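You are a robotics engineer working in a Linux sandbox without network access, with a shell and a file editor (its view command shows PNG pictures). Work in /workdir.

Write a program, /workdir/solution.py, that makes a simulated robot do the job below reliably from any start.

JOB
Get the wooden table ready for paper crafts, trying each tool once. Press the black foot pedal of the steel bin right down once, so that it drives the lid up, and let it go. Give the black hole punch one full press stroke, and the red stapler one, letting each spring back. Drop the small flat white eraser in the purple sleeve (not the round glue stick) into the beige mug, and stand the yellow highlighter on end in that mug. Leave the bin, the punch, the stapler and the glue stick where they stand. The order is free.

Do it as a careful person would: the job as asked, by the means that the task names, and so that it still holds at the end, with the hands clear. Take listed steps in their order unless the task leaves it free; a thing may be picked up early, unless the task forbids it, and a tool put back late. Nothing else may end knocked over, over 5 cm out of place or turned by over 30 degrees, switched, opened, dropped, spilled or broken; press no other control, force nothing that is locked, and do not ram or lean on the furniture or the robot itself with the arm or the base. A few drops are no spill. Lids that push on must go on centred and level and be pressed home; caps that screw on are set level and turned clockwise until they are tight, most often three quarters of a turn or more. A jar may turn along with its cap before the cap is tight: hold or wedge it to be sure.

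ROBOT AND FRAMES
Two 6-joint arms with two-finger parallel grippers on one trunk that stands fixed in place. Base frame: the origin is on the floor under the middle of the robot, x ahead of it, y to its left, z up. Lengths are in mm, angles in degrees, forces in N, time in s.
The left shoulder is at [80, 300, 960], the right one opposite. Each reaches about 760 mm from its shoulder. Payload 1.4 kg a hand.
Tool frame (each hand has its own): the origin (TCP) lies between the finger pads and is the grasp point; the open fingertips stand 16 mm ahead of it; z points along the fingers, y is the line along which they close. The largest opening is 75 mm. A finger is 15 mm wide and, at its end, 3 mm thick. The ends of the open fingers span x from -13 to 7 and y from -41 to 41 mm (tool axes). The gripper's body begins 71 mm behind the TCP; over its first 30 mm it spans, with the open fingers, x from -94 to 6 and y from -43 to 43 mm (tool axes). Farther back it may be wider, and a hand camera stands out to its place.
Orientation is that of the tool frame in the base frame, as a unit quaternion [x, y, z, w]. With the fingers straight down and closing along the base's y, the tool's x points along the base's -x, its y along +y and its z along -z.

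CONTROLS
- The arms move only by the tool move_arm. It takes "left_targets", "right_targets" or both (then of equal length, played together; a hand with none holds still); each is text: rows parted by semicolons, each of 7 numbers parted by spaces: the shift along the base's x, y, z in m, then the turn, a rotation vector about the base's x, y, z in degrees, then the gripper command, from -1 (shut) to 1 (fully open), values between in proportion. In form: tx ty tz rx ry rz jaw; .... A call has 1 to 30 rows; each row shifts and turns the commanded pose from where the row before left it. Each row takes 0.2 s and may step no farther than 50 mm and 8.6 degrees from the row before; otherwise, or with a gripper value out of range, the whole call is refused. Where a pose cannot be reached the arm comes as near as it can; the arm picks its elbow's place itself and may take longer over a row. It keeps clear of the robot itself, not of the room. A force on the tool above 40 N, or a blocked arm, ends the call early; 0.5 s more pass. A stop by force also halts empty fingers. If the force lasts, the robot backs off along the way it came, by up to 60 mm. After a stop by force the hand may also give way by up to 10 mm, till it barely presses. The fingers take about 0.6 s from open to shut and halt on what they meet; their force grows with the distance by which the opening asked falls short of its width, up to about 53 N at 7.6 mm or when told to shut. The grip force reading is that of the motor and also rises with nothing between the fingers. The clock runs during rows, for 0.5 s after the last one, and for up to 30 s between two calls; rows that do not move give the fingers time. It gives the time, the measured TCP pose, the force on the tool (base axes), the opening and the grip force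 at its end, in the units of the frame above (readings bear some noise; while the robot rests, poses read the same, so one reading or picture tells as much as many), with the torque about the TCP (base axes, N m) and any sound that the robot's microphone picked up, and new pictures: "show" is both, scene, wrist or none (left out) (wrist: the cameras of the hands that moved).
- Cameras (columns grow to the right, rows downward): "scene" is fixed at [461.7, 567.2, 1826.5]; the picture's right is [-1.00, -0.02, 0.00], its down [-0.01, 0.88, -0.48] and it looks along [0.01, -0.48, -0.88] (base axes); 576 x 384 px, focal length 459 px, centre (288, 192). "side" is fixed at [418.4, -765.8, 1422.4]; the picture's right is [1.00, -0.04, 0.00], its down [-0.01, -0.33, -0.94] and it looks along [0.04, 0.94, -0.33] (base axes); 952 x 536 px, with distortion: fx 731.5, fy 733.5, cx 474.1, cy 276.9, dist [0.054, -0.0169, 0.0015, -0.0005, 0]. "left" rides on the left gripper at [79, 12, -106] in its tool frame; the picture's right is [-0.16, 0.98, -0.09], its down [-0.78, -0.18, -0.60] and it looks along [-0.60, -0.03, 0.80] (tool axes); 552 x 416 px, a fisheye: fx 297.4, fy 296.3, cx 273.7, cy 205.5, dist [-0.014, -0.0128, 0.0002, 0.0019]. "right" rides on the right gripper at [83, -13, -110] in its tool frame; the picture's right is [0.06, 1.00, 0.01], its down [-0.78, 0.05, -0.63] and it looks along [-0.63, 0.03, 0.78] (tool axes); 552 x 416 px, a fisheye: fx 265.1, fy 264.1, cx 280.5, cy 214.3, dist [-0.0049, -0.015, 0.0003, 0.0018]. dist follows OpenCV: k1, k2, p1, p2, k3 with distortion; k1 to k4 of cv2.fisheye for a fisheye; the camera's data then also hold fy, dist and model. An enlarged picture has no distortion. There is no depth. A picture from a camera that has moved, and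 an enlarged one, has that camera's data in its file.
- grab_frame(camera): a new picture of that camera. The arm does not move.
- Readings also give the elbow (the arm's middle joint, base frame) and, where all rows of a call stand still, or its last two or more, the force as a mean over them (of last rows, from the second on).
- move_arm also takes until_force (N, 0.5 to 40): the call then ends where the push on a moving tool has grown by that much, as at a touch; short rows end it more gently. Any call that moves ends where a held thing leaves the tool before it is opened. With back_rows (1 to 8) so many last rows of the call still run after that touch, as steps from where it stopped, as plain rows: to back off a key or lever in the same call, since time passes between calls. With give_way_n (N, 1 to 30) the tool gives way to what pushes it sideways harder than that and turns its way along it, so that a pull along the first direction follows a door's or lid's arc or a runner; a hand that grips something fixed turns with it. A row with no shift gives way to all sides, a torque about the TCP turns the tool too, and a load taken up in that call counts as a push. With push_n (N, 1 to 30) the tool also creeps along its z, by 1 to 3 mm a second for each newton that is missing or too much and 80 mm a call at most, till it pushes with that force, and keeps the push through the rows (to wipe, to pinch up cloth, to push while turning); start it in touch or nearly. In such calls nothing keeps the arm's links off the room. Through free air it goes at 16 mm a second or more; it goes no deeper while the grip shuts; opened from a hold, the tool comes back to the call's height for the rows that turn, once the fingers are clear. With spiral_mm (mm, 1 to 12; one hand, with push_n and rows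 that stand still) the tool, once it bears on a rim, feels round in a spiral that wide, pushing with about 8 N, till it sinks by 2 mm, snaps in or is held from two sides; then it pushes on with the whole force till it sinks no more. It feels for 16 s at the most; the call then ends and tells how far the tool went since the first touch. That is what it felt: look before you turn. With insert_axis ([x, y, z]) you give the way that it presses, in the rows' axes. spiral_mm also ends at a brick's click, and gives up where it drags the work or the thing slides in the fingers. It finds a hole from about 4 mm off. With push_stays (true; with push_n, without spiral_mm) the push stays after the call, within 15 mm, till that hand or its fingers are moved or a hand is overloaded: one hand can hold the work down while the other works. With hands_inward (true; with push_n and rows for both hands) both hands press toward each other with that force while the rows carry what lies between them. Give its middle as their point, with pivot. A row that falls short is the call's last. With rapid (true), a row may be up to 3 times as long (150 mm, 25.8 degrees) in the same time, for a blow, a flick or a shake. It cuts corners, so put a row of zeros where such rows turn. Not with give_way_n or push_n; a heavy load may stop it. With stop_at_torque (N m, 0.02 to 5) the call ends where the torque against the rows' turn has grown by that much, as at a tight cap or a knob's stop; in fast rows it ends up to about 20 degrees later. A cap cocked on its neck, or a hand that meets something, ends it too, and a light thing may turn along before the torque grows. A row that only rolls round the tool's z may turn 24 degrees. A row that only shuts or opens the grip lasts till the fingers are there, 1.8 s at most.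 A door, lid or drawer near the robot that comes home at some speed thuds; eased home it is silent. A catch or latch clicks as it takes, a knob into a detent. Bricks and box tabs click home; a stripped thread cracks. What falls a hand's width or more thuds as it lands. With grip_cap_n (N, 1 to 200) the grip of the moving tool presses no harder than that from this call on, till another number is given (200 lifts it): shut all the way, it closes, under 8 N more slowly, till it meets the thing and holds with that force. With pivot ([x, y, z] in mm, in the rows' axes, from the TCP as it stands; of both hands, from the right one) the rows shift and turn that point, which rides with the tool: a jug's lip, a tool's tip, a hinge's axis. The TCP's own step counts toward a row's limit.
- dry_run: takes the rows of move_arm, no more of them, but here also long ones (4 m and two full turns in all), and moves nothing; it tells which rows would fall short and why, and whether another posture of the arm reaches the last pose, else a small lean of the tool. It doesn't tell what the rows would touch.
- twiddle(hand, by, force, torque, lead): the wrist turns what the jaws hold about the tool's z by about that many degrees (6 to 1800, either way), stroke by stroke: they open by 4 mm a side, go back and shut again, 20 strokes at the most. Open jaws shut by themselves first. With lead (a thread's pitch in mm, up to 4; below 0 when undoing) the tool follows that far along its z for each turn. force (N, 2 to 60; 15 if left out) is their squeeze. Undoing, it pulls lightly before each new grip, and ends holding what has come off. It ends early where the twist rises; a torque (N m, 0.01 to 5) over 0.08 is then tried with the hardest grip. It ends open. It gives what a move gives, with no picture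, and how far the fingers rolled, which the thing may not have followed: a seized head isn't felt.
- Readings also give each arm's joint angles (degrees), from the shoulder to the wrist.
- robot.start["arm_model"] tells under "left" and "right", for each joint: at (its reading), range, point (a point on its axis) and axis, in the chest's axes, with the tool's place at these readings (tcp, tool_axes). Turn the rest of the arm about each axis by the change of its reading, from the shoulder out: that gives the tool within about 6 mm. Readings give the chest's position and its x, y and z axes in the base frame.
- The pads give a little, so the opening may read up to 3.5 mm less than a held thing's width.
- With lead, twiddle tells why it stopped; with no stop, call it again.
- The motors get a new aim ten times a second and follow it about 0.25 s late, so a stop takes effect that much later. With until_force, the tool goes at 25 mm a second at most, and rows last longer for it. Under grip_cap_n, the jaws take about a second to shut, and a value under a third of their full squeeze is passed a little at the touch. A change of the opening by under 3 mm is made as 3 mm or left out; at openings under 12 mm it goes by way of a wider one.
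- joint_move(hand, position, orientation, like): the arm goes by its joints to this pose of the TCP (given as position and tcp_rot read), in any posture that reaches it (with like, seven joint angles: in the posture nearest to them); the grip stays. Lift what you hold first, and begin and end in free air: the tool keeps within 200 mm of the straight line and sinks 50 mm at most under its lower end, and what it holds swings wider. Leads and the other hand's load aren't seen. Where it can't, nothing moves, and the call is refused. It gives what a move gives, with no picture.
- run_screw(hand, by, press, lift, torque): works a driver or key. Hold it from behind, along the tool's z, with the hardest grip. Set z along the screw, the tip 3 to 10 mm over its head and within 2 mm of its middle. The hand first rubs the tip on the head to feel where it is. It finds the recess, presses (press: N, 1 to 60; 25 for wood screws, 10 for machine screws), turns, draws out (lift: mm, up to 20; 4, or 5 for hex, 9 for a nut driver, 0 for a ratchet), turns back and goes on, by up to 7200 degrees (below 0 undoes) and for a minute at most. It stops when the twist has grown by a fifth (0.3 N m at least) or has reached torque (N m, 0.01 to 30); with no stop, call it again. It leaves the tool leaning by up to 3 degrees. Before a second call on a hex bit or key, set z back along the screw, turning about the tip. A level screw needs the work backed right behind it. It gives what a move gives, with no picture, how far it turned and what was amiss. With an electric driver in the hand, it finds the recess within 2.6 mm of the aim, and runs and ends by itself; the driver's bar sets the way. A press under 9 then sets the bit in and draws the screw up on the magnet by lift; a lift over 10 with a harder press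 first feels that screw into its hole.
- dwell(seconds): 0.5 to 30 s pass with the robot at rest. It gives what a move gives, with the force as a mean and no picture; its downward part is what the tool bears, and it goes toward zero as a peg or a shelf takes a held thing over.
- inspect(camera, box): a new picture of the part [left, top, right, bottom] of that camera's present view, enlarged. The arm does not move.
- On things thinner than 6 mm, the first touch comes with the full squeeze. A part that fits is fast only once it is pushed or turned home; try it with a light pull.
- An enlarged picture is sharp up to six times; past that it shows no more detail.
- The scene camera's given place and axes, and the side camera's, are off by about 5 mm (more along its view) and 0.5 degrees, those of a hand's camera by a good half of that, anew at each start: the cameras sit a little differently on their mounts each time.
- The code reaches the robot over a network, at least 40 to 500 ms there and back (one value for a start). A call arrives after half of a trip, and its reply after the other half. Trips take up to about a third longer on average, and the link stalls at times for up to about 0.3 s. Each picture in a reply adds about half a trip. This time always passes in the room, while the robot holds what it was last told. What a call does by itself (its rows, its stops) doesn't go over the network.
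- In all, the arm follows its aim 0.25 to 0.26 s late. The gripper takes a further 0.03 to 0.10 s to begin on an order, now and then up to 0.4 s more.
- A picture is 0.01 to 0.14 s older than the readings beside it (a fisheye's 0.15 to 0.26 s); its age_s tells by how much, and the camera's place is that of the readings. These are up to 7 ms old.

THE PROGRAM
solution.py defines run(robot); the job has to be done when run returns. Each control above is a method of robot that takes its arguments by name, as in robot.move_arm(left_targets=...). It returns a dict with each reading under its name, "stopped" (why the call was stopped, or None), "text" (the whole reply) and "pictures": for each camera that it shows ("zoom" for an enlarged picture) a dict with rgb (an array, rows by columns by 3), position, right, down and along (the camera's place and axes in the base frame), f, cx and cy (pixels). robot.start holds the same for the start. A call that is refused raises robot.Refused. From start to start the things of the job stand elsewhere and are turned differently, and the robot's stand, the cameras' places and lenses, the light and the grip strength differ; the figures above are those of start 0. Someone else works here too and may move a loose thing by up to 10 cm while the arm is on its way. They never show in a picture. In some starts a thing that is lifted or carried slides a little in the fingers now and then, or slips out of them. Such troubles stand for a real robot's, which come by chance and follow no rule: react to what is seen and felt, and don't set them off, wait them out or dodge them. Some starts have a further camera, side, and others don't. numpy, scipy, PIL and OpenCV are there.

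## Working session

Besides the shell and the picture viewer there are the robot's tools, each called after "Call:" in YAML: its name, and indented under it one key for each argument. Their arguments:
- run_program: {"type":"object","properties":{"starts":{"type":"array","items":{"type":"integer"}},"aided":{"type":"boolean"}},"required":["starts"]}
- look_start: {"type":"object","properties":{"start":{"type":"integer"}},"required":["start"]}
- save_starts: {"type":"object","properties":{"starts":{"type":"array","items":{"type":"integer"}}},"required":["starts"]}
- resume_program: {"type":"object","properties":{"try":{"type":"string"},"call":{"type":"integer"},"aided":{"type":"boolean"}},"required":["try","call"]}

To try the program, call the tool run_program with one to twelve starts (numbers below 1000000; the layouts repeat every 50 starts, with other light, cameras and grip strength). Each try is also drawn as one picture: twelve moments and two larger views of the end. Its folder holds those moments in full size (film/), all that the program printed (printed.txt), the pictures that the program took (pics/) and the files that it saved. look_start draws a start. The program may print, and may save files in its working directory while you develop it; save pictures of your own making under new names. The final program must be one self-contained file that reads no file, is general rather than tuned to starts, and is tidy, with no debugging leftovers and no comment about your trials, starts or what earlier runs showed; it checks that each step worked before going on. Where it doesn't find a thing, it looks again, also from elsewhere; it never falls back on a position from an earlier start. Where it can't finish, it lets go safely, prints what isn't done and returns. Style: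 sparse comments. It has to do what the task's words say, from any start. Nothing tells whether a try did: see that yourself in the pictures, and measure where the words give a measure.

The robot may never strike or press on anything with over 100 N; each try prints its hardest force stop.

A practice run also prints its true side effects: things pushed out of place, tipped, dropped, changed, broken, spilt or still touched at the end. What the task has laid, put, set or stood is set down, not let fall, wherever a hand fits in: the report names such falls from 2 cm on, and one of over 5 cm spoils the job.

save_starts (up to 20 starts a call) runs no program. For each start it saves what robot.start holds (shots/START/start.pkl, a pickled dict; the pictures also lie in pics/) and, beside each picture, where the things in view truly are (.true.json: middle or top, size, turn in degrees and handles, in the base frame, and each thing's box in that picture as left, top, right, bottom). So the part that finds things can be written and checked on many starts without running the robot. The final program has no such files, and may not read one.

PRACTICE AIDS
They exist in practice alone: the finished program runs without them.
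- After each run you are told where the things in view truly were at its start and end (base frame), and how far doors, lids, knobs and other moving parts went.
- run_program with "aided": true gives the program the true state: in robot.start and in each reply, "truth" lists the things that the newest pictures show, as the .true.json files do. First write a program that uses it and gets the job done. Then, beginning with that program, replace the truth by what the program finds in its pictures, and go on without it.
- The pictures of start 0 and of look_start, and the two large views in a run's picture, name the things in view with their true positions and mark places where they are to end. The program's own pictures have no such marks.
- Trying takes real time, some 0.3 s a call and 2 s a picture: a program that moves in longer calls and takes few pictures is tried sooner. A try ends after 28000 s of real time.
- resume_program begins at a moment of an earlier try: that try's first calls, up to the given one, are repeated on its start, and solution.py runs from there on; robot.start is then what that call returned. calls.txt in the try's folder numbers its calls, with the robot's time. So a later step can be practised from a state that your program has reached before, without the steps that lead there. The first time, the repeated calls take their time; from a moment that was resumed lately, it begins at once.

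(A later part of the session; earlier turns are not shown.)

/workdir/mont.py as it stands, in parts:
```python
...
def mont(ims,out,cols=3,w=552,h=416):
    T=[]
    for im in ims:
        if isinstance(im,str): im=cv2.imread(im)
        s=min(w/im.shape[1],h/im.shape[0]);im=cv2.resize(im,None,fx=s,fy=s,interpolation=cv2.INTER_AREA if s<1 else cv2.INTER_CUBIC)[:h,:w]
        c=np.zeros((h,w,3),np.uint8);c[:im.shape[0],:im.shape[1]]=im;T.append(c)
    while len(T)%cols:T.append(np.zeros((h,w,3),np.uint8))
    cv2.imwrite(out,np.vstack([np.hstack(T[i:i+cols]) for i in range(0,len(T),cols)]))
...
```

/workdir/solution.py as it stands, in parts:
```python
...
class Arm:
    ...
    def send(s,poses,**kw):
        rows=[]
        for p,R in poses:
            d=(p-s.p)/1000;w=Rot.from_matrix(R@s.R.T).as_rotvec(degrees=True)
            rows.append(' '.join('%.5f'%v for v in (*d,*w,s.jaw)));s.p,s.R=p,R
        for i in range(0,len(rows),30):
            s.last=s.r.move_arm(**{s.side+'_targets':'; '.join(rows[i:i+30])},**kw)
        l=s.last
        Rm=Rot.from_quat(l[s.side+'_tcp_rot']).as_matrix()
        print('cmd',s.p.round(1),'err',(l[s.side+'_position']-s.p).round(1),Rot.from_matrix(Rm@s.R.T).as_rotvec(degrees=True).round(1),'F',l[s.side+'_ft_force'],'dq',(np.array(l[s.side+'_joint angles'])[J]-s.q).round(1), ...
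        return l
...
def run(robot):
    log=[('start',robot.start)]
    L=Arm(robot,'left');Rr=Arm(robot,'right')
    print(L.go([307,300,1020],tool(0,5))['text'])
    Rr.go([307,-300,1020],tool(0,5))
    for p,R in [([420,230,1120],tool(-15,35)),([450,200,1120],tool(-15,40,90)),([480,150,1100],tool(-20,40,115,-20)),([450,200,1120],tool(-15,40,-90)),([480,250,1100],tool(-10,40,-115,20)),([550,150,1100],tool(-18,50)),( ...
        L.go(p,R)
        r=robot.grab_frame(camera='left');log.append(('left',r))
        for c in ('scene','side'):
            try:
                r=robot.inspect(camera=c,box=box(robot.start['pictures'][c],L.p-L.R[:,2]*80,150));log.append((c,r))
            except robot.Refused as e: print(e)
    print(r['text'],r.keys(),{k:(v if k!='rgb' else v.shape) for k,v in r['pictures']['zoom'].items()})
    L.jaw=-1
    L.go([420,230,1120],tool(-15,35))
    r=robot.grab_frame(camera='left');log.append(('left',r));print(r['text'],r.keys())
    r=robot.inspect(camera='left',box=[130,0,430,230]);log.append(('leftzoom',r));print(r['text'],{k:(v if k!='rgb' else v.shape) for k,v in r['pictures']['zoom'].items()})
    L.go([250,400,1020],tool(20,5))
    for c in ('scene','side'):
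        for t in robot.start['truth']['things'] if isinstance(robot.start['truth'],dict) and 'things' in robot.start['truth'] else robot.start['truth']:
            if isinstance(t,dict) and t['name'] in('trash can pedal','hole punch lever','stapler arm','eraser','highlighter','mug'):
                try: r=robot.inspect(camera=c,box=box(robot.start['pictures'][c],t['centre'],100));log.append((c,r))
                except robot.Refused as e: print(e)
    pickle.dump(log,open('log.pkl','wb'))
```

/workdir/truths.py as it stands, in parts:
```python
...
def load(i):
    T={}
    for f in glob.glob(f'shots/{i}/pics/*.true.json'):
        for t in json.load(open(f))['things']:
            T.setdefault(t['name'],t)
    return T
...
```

View /workdir/view/a.png

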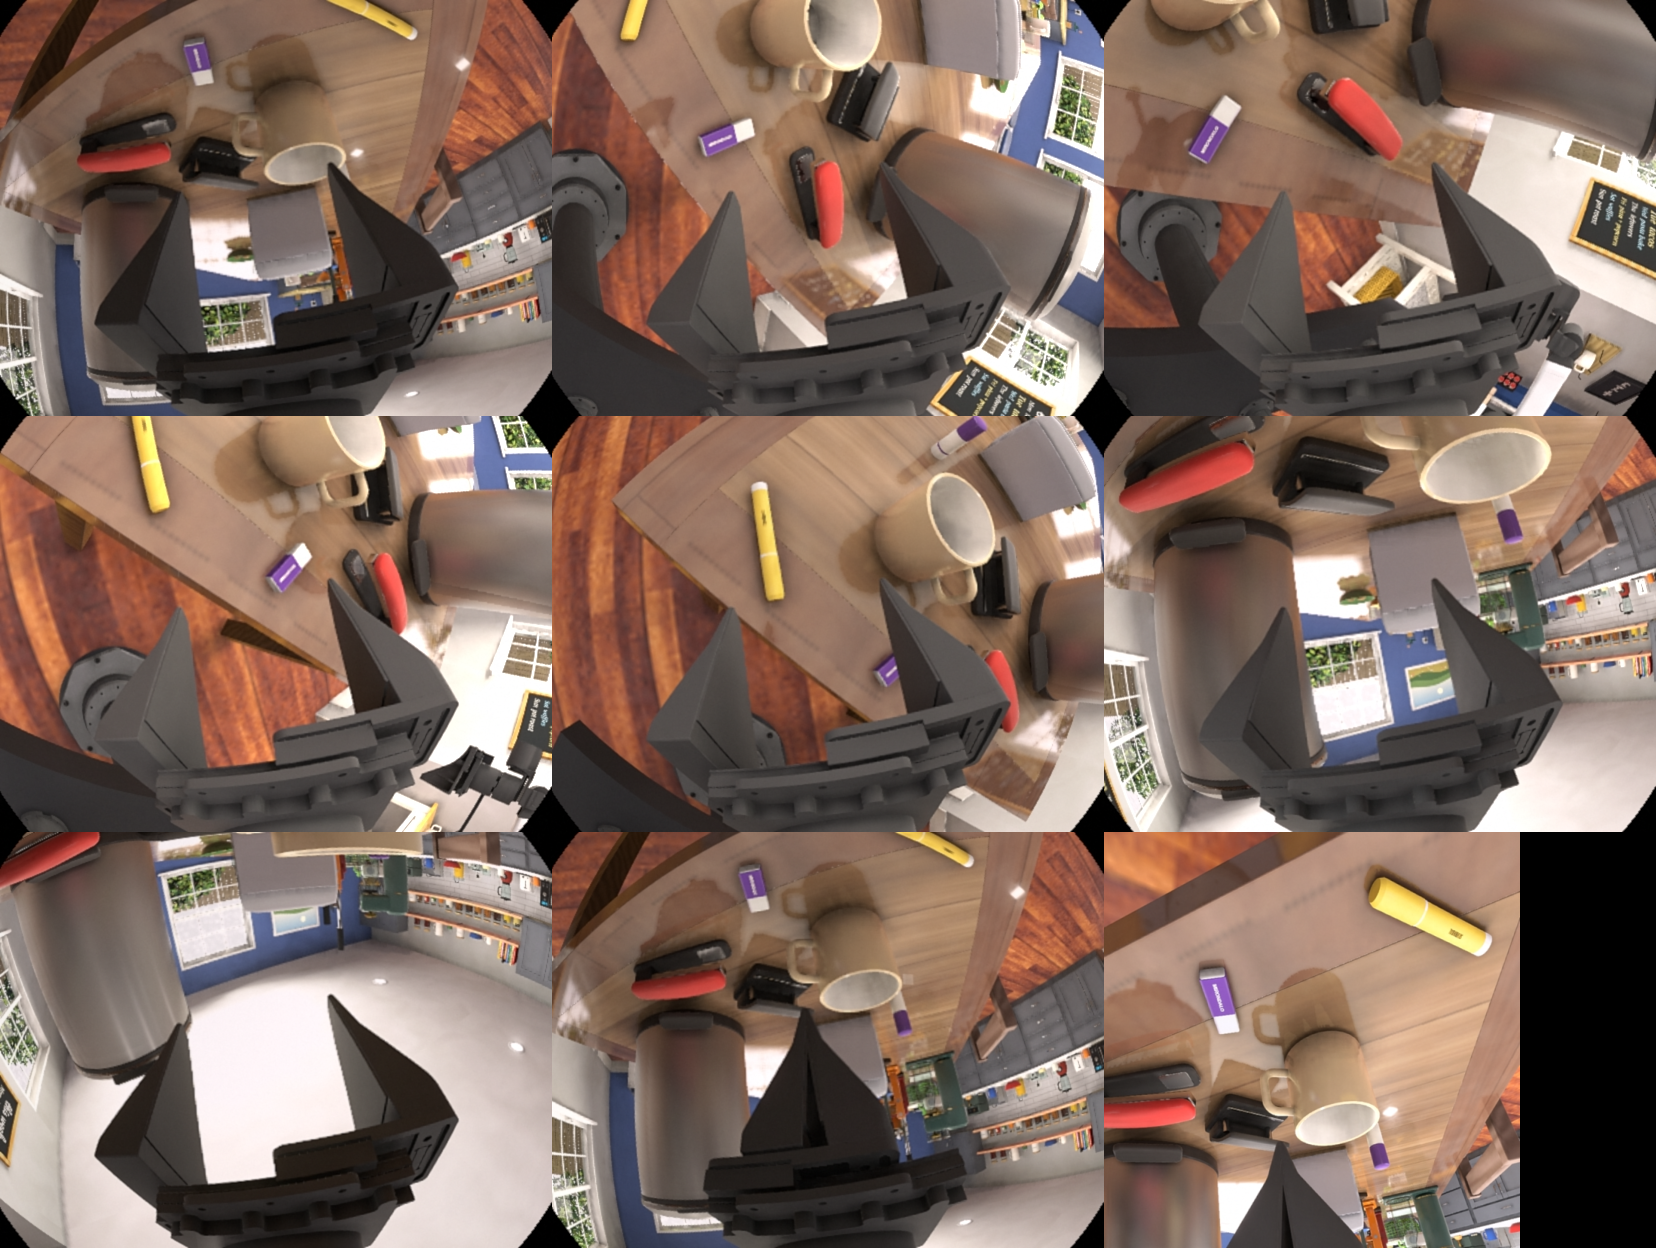

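View /workdir/view/b.png

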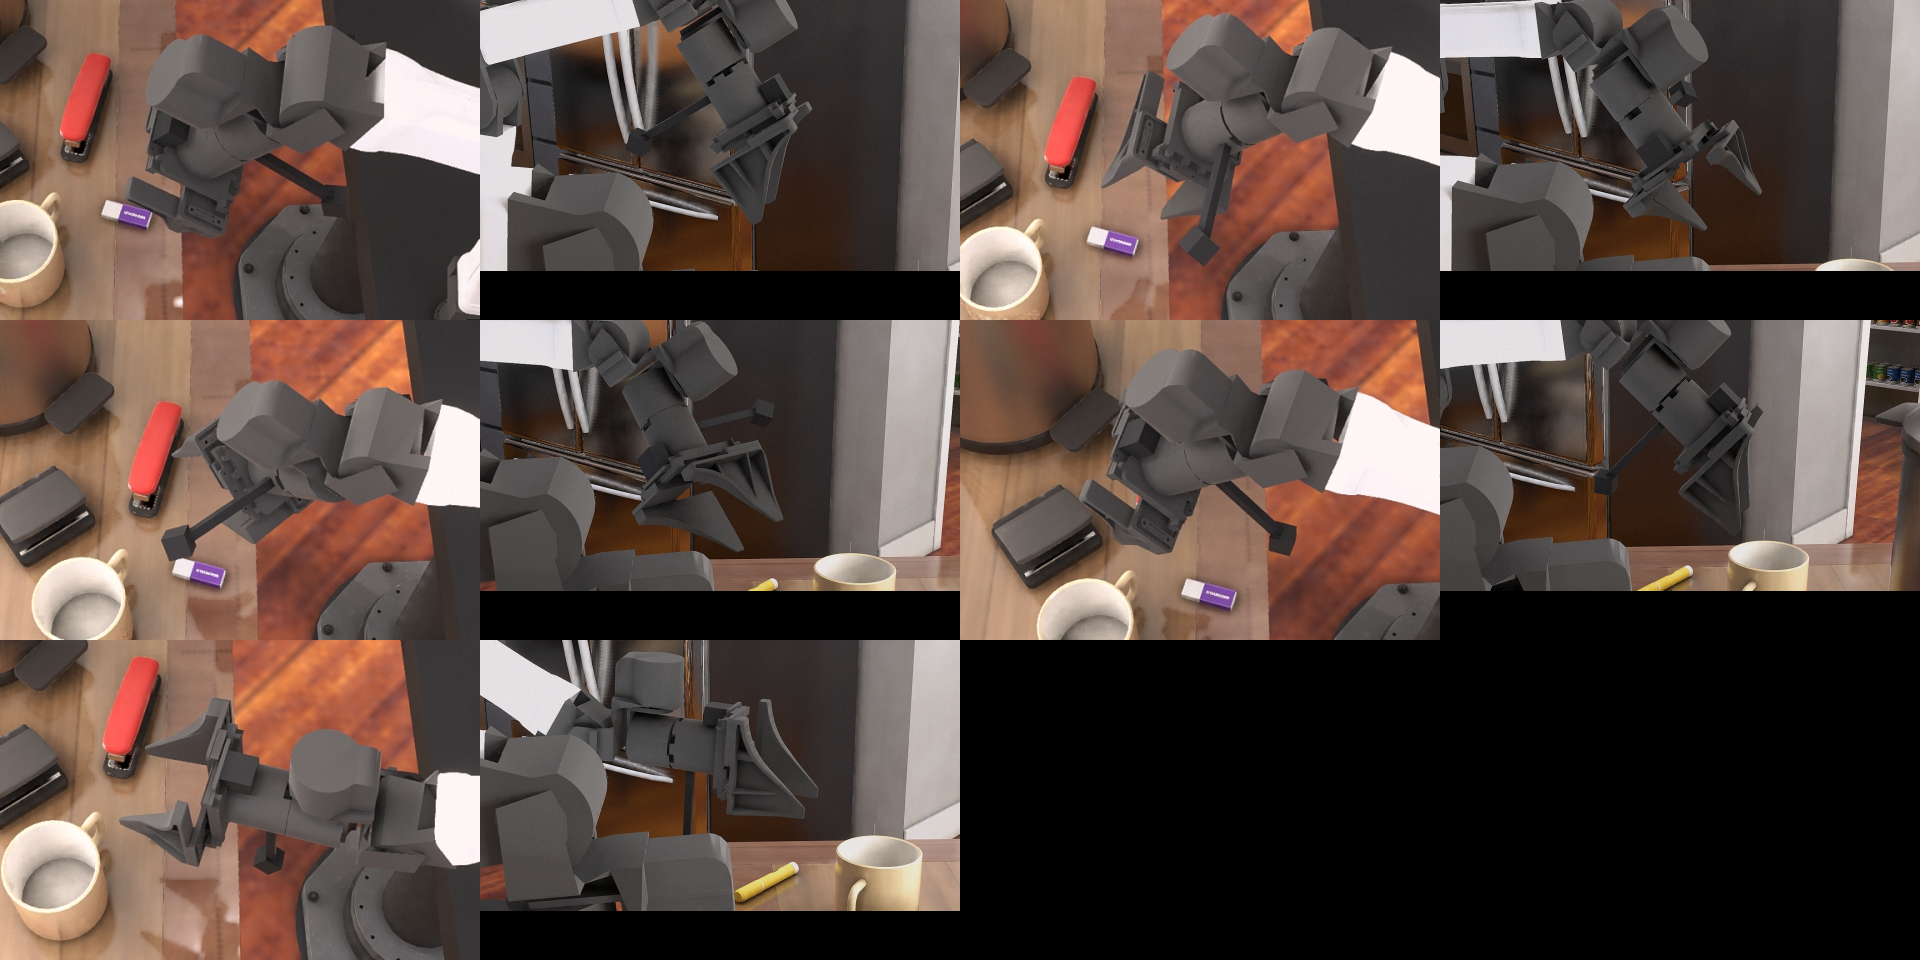

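View /workdir/view/c.png

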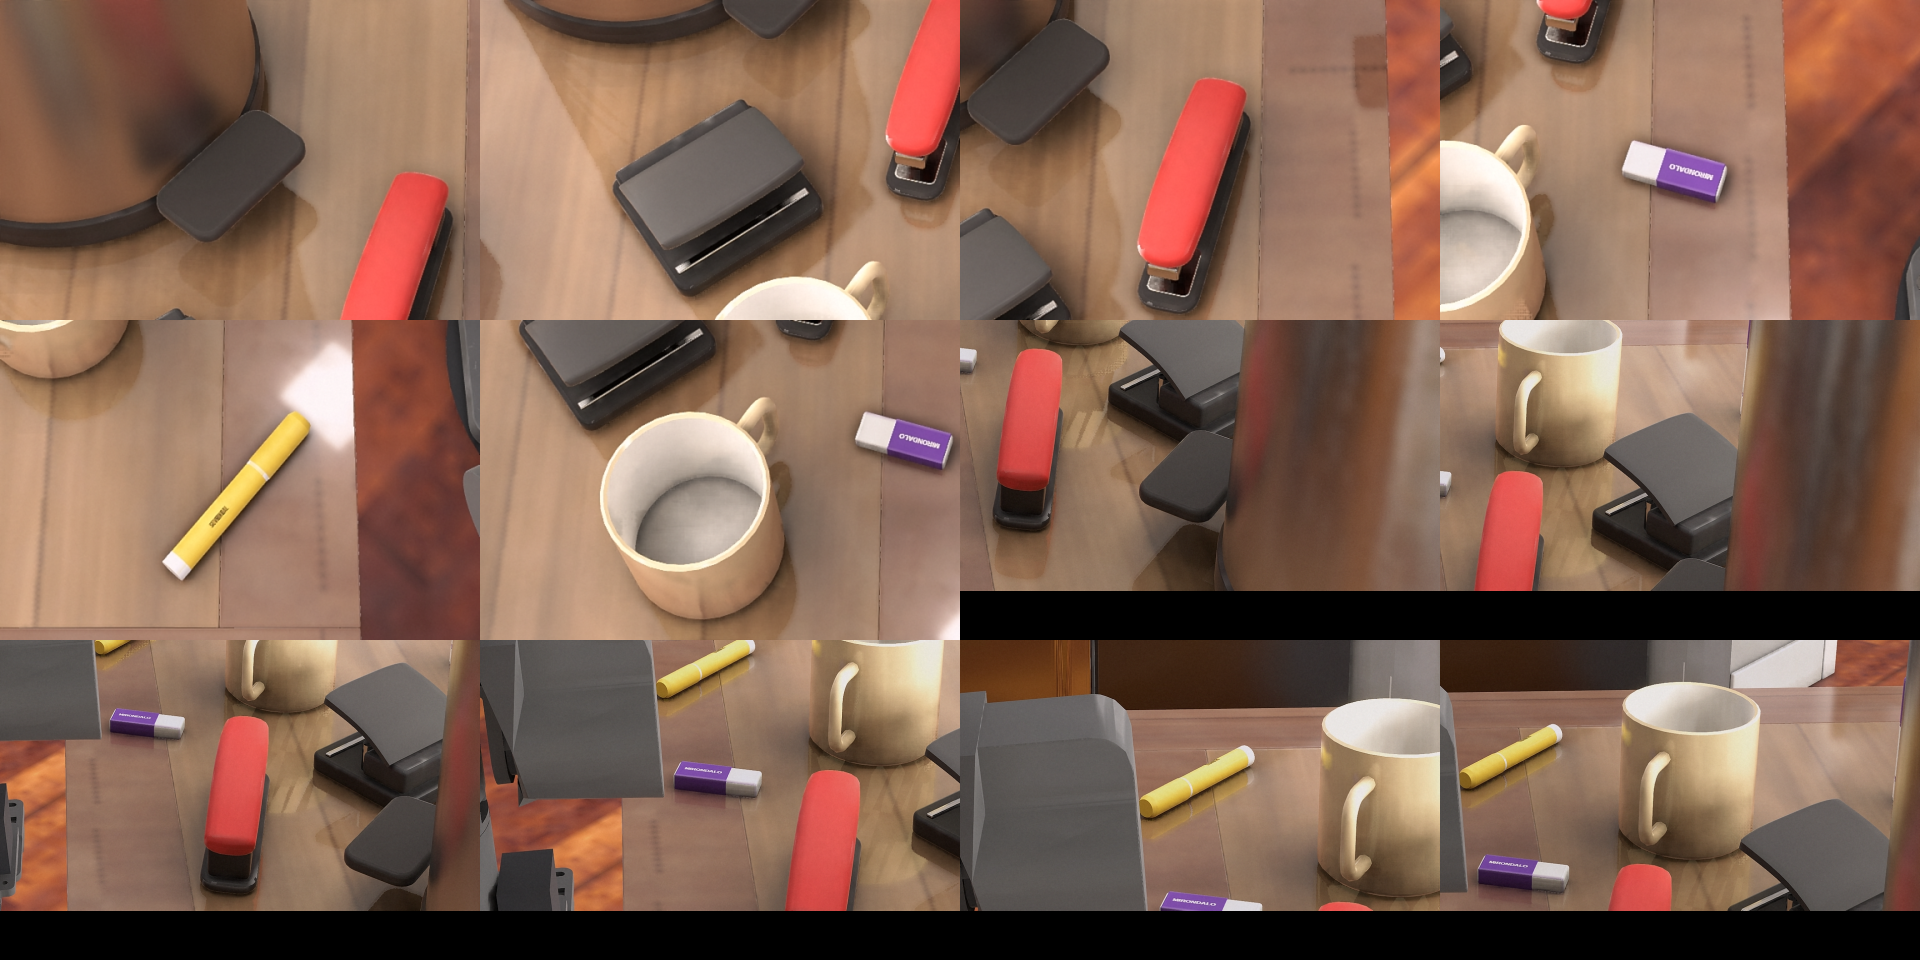

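```bash
cd /workdir && cat > cam.py <<'E'
import numpy as np,cv2
from scipy.spatial.transform import Rotation as Rot
class Cam:
    def __init__(s,p):
        s.rgb=p.get('rgb');s.pos=np.array(p['position'],float)
        s.R=Rot.from_matrix(np.array([p['right'],p['down'],p['along']],float).T).as_matrix()
        s.f=np.array([p['f'],p.get('fy',p['f'])]);s.c=np.array([p['cx'],p['cy']]);s.k=p.get('dist');s.model=p.get('model')
    def project(s,P):
        v=(np.asarray(P,float)-s.pos)@s.R
        if s.model=='fisheye':
            r=np.hypot(v[...,0],v[...,1])+1e-9;t=np.arctan2(r,v[...,2]);k=s.k;t2=t*t
            xy=v[...,:2]*(t*(1+t2*(k[0]+t2*(k[1]+t2*(k[2]+t2*k[3]))))/r)[...,None]
        else:
            xy=v[...,:2]/v[...,2:]
            if s.k is not None:
                k1,k2,p1,p2,k3=s.k;x,y=xy[...,0],xy[...,1];r=x*x+y*y;g=1+r*(k1+r*(k2+r*k3))
                xy=np.stack([x*g+2*p1*x*y+p2*(r+2*x*x),y*g+p1*(r+2*y*y)+2*p2*x*y],-1)
        return xy*s.f+s.c
def corners(t):
    import itertools
    R=Rot.from_euler('z',t['yaw'],degrees=True).as_matrix()
    return np.array([t['centre']+R@(np.array(c)*t['size']) for c in itertools.product((-.5,.5),repeat=3)])
E
python3 -c "
import pickle;from cam import *
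np.set_printoptions(precision=1,suppress=True,linewidth=150)
L=pickle.load(open('runs/003_start0/log.pkl','rb'))
for n,r in L[1:8]+L[-12:-9]:
    c=Cam(list(r['pictures'].values())[0]);print(n,type(r['truth']))
    for t in r['truth']:
        if 'size' in t and 'centre' in t:
            uv=c.project(corners(t));print('  ',t['name'],{k:v for k,v in t.items() if 'box' in k},np.r_[uv.min(0),uv.max(0)])
"
```

```text
left <class 'list'>
   eraser {} [184.   20.6 218.   72.2]
   highlighter {} [323.3 -38.2 427.   23.2]
   mug {} [229.   57.4 369.1 172. ]
   stapler {} [ 78.   95.9 185.3 159.8]
   hole punch {} [184.1 119.8 270.4 176.9]
   glue stick {} [335.7 133.7 370.4 192.4]
scene <class 'list'>
   eraser {} [125.6 232.6 186.8 270.4]
   highlighter {} [ 98.2 380.4 196.5 490.9]
   mug {} [-53.5 186.6 119.7 380.2]
   stapler {} [ 72.   57.4 144.1 192.3]
   hole punch {} [-89.2 119.4  44.6 247.3]
   glue stick {} [-202.4  301.3 -130.7  371.5]
side <class 'list'>
   eraser {} [618.3 748.4 732.6 797.7]
   highlighter {} [593.2 584.3 724.9 673. ]
   mug {} [739.2 527.5 989.6 802.4]
   stapler {} [ 751.   792.   864.3 1032. ]
   hole punch {} [ 917.4  722.3 1196.8  916.5]
   glue stick {} [1120.5  520.7 1195.6  695. ]
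left <class 'list'>
   eraser {} [128.8 111.7 187.4 154.8]
   highlighter {} [ 45.9 -73.5  98.7  43.6]
   mug {} [172.8 -50.1 310.  100.3]
   stapler {} [220.1 134.5 280.  243.3]
   hole punch {} [255.7  42.7 336.7 135.7]
   glue stick {} [289.1 -68.8 363.3 -35.6]
scene <class 'list'>
   eraser {} [156.  264.3 218.5 302.9]
   highlighter {} [128.1 415.2 228.4 528.1]
   mug {} [-26.9 217.3 150.  415. ]
   stapler {} [101.3  85.4 174.9 223.1]
   hole punch {} [-63.4 148.7  73.3 279.3]
   glue stick {} [-179.   334.4 -105.8  406.1]
side <class 'list'>
   eraser {} [571.5 715.6 682.7 763.6]
   highlighter {} [547.1 556.1 675.2 642.3]
   mug {} [689.  500.8 932.5 768.1]
   stapler {} [700.5 758.1 810.7 991.4]
   hole punch {} [ 862.4  690.3 1134.   879.1]
   glue stick {} [1059.9  494.3 1132.9  663.7]
left <class 'list'>
   eraser {} [ 68.  105.6 118.6 175.3]
   highlighter {} [-119.1   47.9  -46.1  171. ]
   mug {} [   1.3 -116.2  208.5   95.1]
   stapler {} [167.3  69.6 282.  162.8]
   hole punch {} [165.8 -54.4 265.9  40.8]
   glue stick {} [ 110.3 -194.8  186.7 -123.3]
   trash can {} [261.1 -36.5 540.6 174.6]
   stack of napkins {} [ 202.3 -216.4  383.3  -90.3]
scene <class 'list'>
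   eraser {} [521.7 586.1 659.2 670.9]
   highlighter {} [ 460.2  918.1  680.9 1166.5]
   stapler {} [401.3 192.5 563.3 495.5]
   mug {} [119.3 482.7 508.5 917.6]
scene <class 'list'>
   eraser {} [596.6 316.8 722.2 394.3]
   highlighter {} [540.3 620.3 742.1 847.3]
   stapler {} [486.5 -43.  634.5 234. ]
   mug {} [228.8 222.3 584.5 619.8]
scene <class 'list'>
   eraser {} [327.8 456.1 459.1 537.2]
   highlighter {} [ 269.1  773.2  479.9 1010.5]
   stapler {} [212.9  80.2 367.5 369.6]
   mug {} [-56.5 357.4 315.2 772.8]
```

```bash
cd /workdir && python3 -c "
import pickle,json;from cam import *;from mont import *
np.set_printoptions(precision=1,suppress=True,linewidth=150)
L=pickle.load(open('runs/003_start0/log.pkl','rb'))
T={t['name']:t for n,r in L for t in r['truth']}
for t in T.values():
    if t['name'] in('glue stick','trash can','stack of napkins','trash can lid') or 'centre' in t and t['centre'][0]>850: print(t)
ims=[]
for n,r in L:
    if n!='left':continue
    c=Cam(r['pictures']['left']);im=cv2.resize(c.rgb[...,::-1].copy(),None,fx=1.5,fy=1.5,interpolation=cv2.INTER_CUBIC)
    for t in T.values():
        if t['name'] in('eraser','highlighter','stapler','hole punch','glue stick'):
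            C=corners(t)
            for i in range(8):
                for b in(1,2,4):
                    if i&b==0: cv2.polylines(im,[(c.project(np.linspace(C[i],C[i|b],6))*1.5).astype(np.int32)],0,(0,255,0),1)
    a=np.linspace(0,6.3,50);cv2.polylines(im,[(c.project(np.c_[611+50*np.cos(a),245+50*np.sin(a),1000+0*a])*1.5).astype(np.int32)],0,(0,255,0),1)
    ims.append(im)
mont([ims[i] for i in (0,1,2,4)],'view/a.png',2,828,624)
"
```

```text
{'name': 'glue stick', 'centre': [795.0, 289.0, 952.0], 'size': [27.0, 26.0, 103.0], 'yaw': 134.0, 'tilt': 0, 'foot_top_z': [900.0, 1003.0]}
{'name': 'trash can', 'centre': [760.0, -148.0, 1073.0], 'size': [250.0, 250.0, 345.0], 'yaw': -129.0, 'tilt': 0, 'foot_top_z': [900.0, 1245.0]}
{'name': 'trash can lid', 'centre': [759.0, -147.0, 1263.0], 'handles': [[654.0, -62.0, 1251.0]], 'moves': 'turns', 'axis': [0.63, 0.78, 0.0], 'pivot': [858.0, -226.0, 1249.0], 'now': -0.0, 'shut_open': [0.0, 94.0]}
{'name': 'stack of napkins', 'centre': [915.0, 149.0, 995.0], 'size': [160.0, 37.0, 174.0], 'yaw': 81.0, 'tilt': 0, 'foot_top_z': [908.0, 1082.0]}
{'name': 'napkin holder', 'centre': [915.0, 149.0, 975.0], 'size': [156.0, 56.0, 150.0], 'yaw': 81.0, 'tilt': 0, 'foot_top_z': [900.0, 1050.0]}
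```

View /workdir/view/a.png

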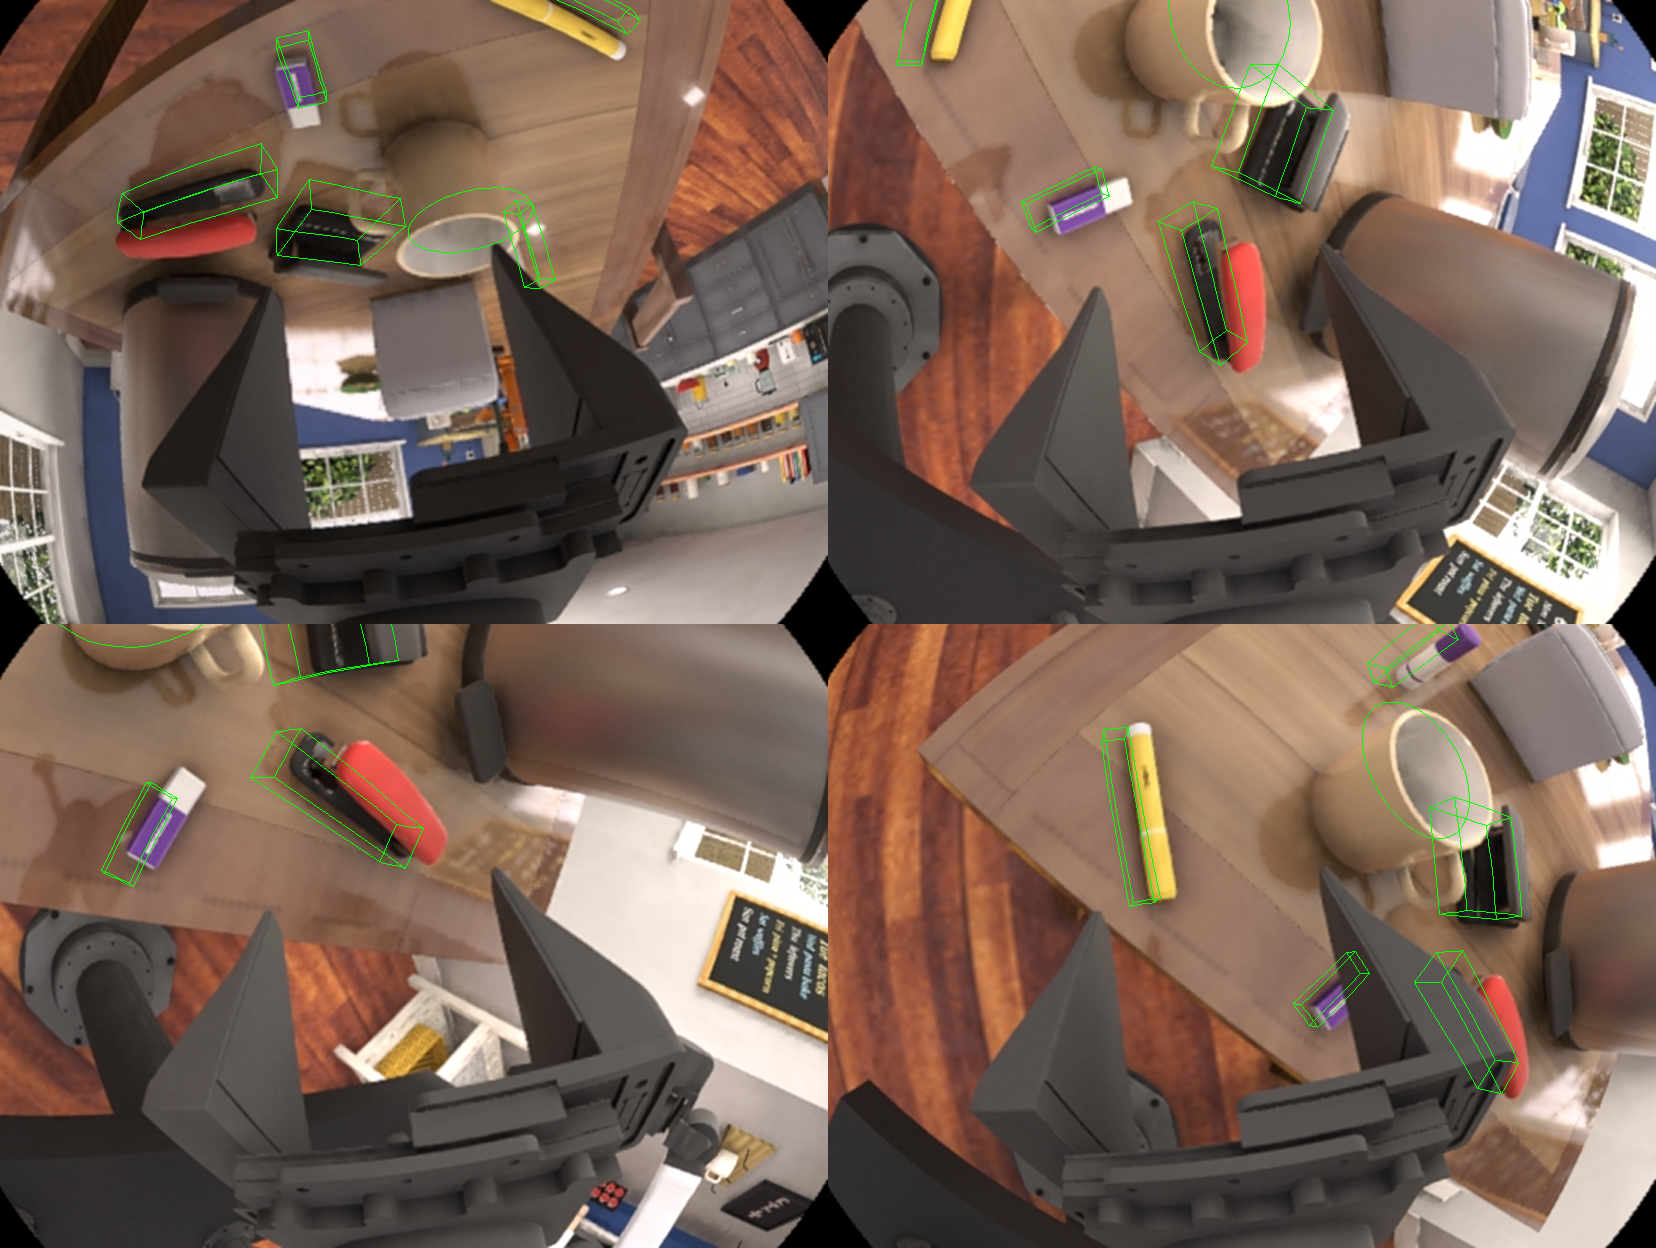

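```bash
cd /workdir && mkdir -p dev && cat > dev/base.py <<'E'
import itertools
import numpy as np
import cv2
from scipy.spatial.transform import Rotation as Rot

UP = np.array([0., 0., 1.])
UPPER, FORE, WRIST = 264., np.array([245., 0., 60.]), 74.
WRIST_IN_TOOL = np.array([-44., 0., -166.3])
TOOL_AXES = np.array([[0., 0., 1.], [0., 1., 0.], [-1., 0., 0.]])
LOW = np.radians([-140, -60, 22, -88, -88, -118])
HIGH = np.radians([140, 118, 175, 88, 88, 118])


def turn(axis, angle):
    angle = np.asarray(angle, float)
    i, j = (axis + 1) % 3, (axis + 2) % 3
    R = np.zeros(angle.shape + (3, 3))
    R[..., axis, axis] = 1
    R[..., i, i] = R[..., j, j] = np.cos(angle)
    R[..., j, i] = np.sin(angle)
    R[..., i, j] = -np.sin(angle)
    return R


class Chain:
    def __init__(self, root):
        self.root = np.array(root, float)

    def links(self, q):
        q = np.asarray(q)
        A = turn(2, q[..., 0])
        shoulder = self.root + 20 * A[..., 0]
        elbow = shoulder + UPPER * (A @ turn(1, q[..., 1]))[..., 2]
        B = A @ turn(1, q[..., 1] + q[..., 2] - np.pi / 2)
        knuckle = elbow + B @ FORE
        C = B @ turn(1, q[..., 3])
        wrist = knuckle + WRIST * C[..., 0]
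        R = C @ turn(2, q[..., 4]) @ turn(0, q[..., 5]) @ TOOL_AXES
        return wrist - R @ WRIST_IN_TOOL, R, elbow, knuckle, wrist + 65 * C[..., 2]

    def pose(self, q):
        return self.links(q)[:2]

    def joints(self, p, R):
        w = p + R @ WRIST_IN_TOOL - self.root
        az = np.arctan2(w[..., 1], w[..., 0])
        M = turn(2, -az) @ R @ TOOL_AXES.T
        pitch = np.arctan2(-M[..., 2, 0], M[..., 0, 0])
        yaw = np.arcsin(np.clip(M[..., 1, 0], -1, 1))
        roll = np.arctan2(-M[..., 1, 2], M[..., 1, 1])
        r = np.hypot(w[..., 0], w[..., 1]) - 20 - WRIST * np.cos(pitch)
        z = w[..., 2] + WRIST * np.sin(pitch)
        fore = np.linalg.norm(FORE)
        bend = np.arccos(np.clip((r * r + z * z - UPPER ** 2 - fore ** 2) / (2 * UPPER * fore), -1, 1))
        shoulder = np.arctan2(r, z) - np.arctan2(fore * np.sin(bend), UPPER + fore * np.cos(bend))
        elbow = bend + np.arctan2(FORE[2], FORE[0])
        return np.stack([az, shoulder, elbow, pitch - shoulder - elbow + np.pi / 2, yaw, roll], -1)


def slack(q):
    return np.degrees(np.minimum(q - LOW, HIGH - q).min(-1))


def hand_balls(opening, camera):
    balls = []
    for s in (-1, 1):
        for x, y, z, r in [(-3, 2, 10, 6), (-5, 3, -3, 8), (-3, 6, -20, 9), (-18, 6, -20, 9), (-4, 14, -38, 12), (-32, 12, -38, 13),
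                           (-6, 20, -55, 13), (-32, 18, -56, 15), (-58, 14, -57, 15), (-82, 10, -62, 13),
                           (-15, 0, -76, 14), (-44, 0, -76, 14), (-75, 0, -76, 14)]:
            balls.append((x, s * (opening / 2 + y if y else 38), z, r))
    balls += [(-44, 0, z, 33) for z in (-95, -130, -165)] + [(-15, 0, -76, 15), (-80, 0, -85, 22)]
    balls += [(*(camera + [7, 0, -9]), 17)]
    balls += [(*(camera + [7, 0, -9] + t * (np.array([-20, 0, -125]) - camera)), 9) for t in (.25, .5, .75)]
    return np.array(balls, float)


def gap(points, block):
    x, y, yaw, a, b, r, top = block
    dx, dy = points[..., 0] - x, points[..., 1] - y
    u = np.abs(dx * np.cos(yaw) + dy * np.sin(yaw)) - a
    v = np.abs(dy * np.cos(yaw) - dx * np.sin(yaw)) - b
    side = np.hypot(np.maximum(u, 0), np.maximum(v, 0)) + np.minimum(np.maximum(u, v), 0) - r
    above = points[..., 2] - top
    return np.hypot(np.maximum(side, 0), np.maximum(above, 0)) + np.minimum(np.maximum(side, above), 0)


class Arm(Chain):
    def __init__(self, robot, side):
        super().__init__([60, 300 if side == 'left' else -300, 960])
        self.robot, self.side, self.jaw = robot, side, 1.
        self.read(robot.start)
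        self.aim = self.p, self.R
        self.camera = self.R.T @ (robot.start['pictures'][side]['position'] - self.p)

    def read(self, reply):
        self.reply = reply
        self.p = np.array(reply[self.side + '_position'])
        self.R = Rot.from_quat(reply[self.side + '_tcp_rot']).as_matrix()
        self.force = np.array(reply[self.side + '_ft_force'])
        self.opening = reply[self.side + '_opening']

    def send(self, poses, **options):
        for i in range(0, len(poses), 30):
            rows = []
            for p, R in poses[i:i + 30]:
                step = *(p - self.aim[0]) / 1000, *Rot.from_matrix(R @ self.aim[1].T).as_rotvec(degrees=True), self.jaw
                rows.append(' '.join(f'{v:.5f}' for v in step))
                self.aim = p, R
            self.read(self.robot.move_arm(**{self.side + '_targets': '; '.join(rows)}, **options))
            if self.reply['stopped']:
                print('STOP', self.reply['stopped'])
                return False
        return True

    def body(self, q, opening=75):
        p, R, elbow, knuckle, motor = self.links(q)
        balls = hand_balls(opening, self.camera)
        hand = p[..., None, :] + balls[:, :3] @ np.swapaxes(R, -1, -2)
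        rest = np.stack([motor] + [knuckle + t * (elbow - knuckle) for t in (0, .2, .4, .6, .8, 1)], -2)
        return np.concatenate([hand, rest], -2), np.r_[balls[:, 3], [45] * 7]

    def clearance(self, q, blocks, opening=75):
        points, radii = self.body(q, opening)
        return np.min([(gap(points, b) - radii).min(-1) for b in blocks], 0)

    def swing(self, goal):
        q = self.joints(*self.aim)
        path = np.linspace(q, goal, 200)
        p, R = self.pose(path)
        cost = np.maximum(np.linalg.norm(np.diff(p, axis=0), axis=1) / 40, Rot.from_matrix(R[1:] @ R[:-1].transpose(0, 2, 1)).magnitude() / np.radians(7.5))
        s = np.r_[0, np.cumsum(cost + 1e-9)]
        t = np.interp(np.linspace(0, s[-1], int(s[-1]) + 2)[1:], s, np.linspace(0, 1, 200))
        return self.send(list(zip(*self.pose(q + t[:, None] * (goal - q)))))

    def travel(self, goal, blocks):
        q = self.joints(*self.aim)
        need = min(25, self.clearance(np.array([q, goal]), blocks).min() - 2)
        rng = np.random.default_rng(0)
        vias = (q + goal) / 2 + rng.normal(size=(400, 6)) * np.linspace(0, .9, 400)[:, None]
        vias = vias[slack(vias) > min(2, slack(q), slack(goal)) - .01]
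        for via in vias[np.argsort(np.linalg.norm(vias - q, axis=1) + np.linalg.norm(vias - goal, axis=1))]:
            if self.clearance(np.r_[np.linspace(q, via, 25), np.linspace(via, goal, 25)], blocks).min() >= need:
                return self.swing(via) and self.swing(goal)
        print('no path')
        return False

    def line(self, p, step=30, **options):
        n = int(np.linalg.norm(p - self.aim[0]) / step) + 1
        return self.send([(x, self.aim[1]) for x in np.linspace(self.aim[0], p, n + 1)[1:]], **options)


PARK = np.radians([0, -35, 120, 55, 0, 0])


def truth_blocks(T):
    zt = T['eraser']['foot_top_z'][0]
    B = {'table': (0, 0, 0, 0, 0, 5000, zt)}
    for n, t in T.items():
        if 'size' in t and 'centre' in t:
            x, y, _ = t['centre']
            B[n] = (x, y, np.radians(t['yaw']), t['size'][0] / 2, t['size'][1] / 2, 0, t['foot_top_z'][1] + (34 if n in ('stapler', 'hole punch') else 0))
    t = T['trash can pedal']
    d = np.array(t['centre']) - t['pivot']; yaw = np.arctan2(d[1], d[0]); d = d / np.linalg.norm(d)
    c = t['centre'] - 150 * d
    B['trash can'] = (c[0], c[1], 0, 0, 0, 128, zt + 390)
    B['pedal'] = (*t['centre'][:2], yaw, 22, 42, 0, zt + 44)
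    if 'hole punch' not in B and 'hole punch lever' in T:
        B['hole punch'] = (*T['hole punch lever']['centre'][:2], 0, 0, 0, 70, zt + 72)
    return B, zt


def zoom_box(c, p, r):
    v = np.array(p) - c['position']; z = v @ c['along']
    u = c['cx'] + c['f'] * (v @ c['right']) / z; w = c['cy'] + c['f'] * (v @ c['down']) / z; h = c['f'] * r / z
    H, W = c['rgb'].shape[:2]
    return [int(max(0, u - h)), int(max(0, w - h)), int(min(W, u + h)), int(min(H, w + h))]
E
cat > dev/exp1.py <<'E'

import pickle
def run(robot):
    np.set_printoptions(precision=1, suppress=True, linewidth=170)
    log = [('start', robot.start, None)]
    arms = [Arm(robot, s) for s in ('left', 'right')]
    T = {t['name']: t for t in robot.start['truth']}
    for a in arms:
        a.line(np.r_[a.p[:2], max(a.p[2], 1000)]); a.swing(PARK)
    for c in ('scene', 'side'):
        r = robot.grab_frame(camera=c); log.append((c, r, None)); T.update({t['name']: t for t in r['truth']})
    B, zt = truth_blocks(T)
    rng = np.random.default_rng(1)
    for a, n in zip(arms, (26, 14)):
        q = rng.uniform(LOW + .06, HIGH - .06, (200000, 6))
        q[:, 4] *= .6
        p, R = a.pose(q)
        cam = p + R @ a.camera; look = R @ np.array([-.35, 0, .94])
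        hit = cam + look * ((zt - cam[:, 2]) / look[:, 2])[:, None]
        near = np.min([np.linalg.norm(hit - T[k]['centre'], axis=1) for k in ('eraser', 'stapler arm', 'mug', 'hole punch lever') if k in T], 0)
        q = q[(look[:, 2] < -.35) & (near < 70) & (p[:, 2] < zt + 260) & (p[:, 0] > 330) & (cam[:, 0] > 250)]
        q = q[a.clearance(q, B.values()) > 45][:n]
        q = q[np.argsort(q[:, 5])]
        for g in q:
            if a.travel(g, B.values()):
                robot.dwell(seconds=.5)
                a.read(robot.dwell(seconds=.5))
                log.append((a.side, robot.grab_frame(camera=a.side), a.reply))
        a.travel(PARK, B.values())
    pickle.dump(log, open('log.pkl', 'wb'))
E
cat dev/base.py dev/exp1.py > solution.py; python3 -c "
import sys;sys.path.insert(0,'dev')
from base import *
import pickle
s=pickle.load(open('shots/4/start.pkl','rb'))
class R: start=s
for h in('left','right'):
    a=Arm(R,h);q=a.joints(a.p,a.R);print(np.degrees(q).round(1),s[h+'_joint angles'],a.pose(q)[0]-a.p)
print(a.links(PARK), a.body(PARK)[0].min(0))
"
```

```text
[-10.9   7.2 118.3  53.1   0.3 -11.2] [10.9, 7.3, 0.0, 118.3, 53.1, 90.3, 11.3] [ 0.00000000e+00  0.00000000e+00 -1.13686838e-13]
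[-15.5   7.4 119.1  53.5  -0.5 -15.3] [-15.5, 7.4, 0.0, 119.1, 53.5, 90.5, -15.3] [1.13686838e-13 0.00000000e+00 0.00000000e+00]
(array([ 288.17008438, -300.        , 1045.01784404]), array([[-0.76604444,  0.        ,  0.64278761],
       [ 0.        ,  1.        ,  0.        ],
       [-0.64278761,  0.        , -0.76604444]]), array([ -71.4241792 , -300.        , 1176.25613969]), array([ 167.41417727, -300.        , 1257.38097855]), array([ 264.77334919, -300.        , 1242.47488439])) [ -71.4241792  -357.5        1039.28576244]
```

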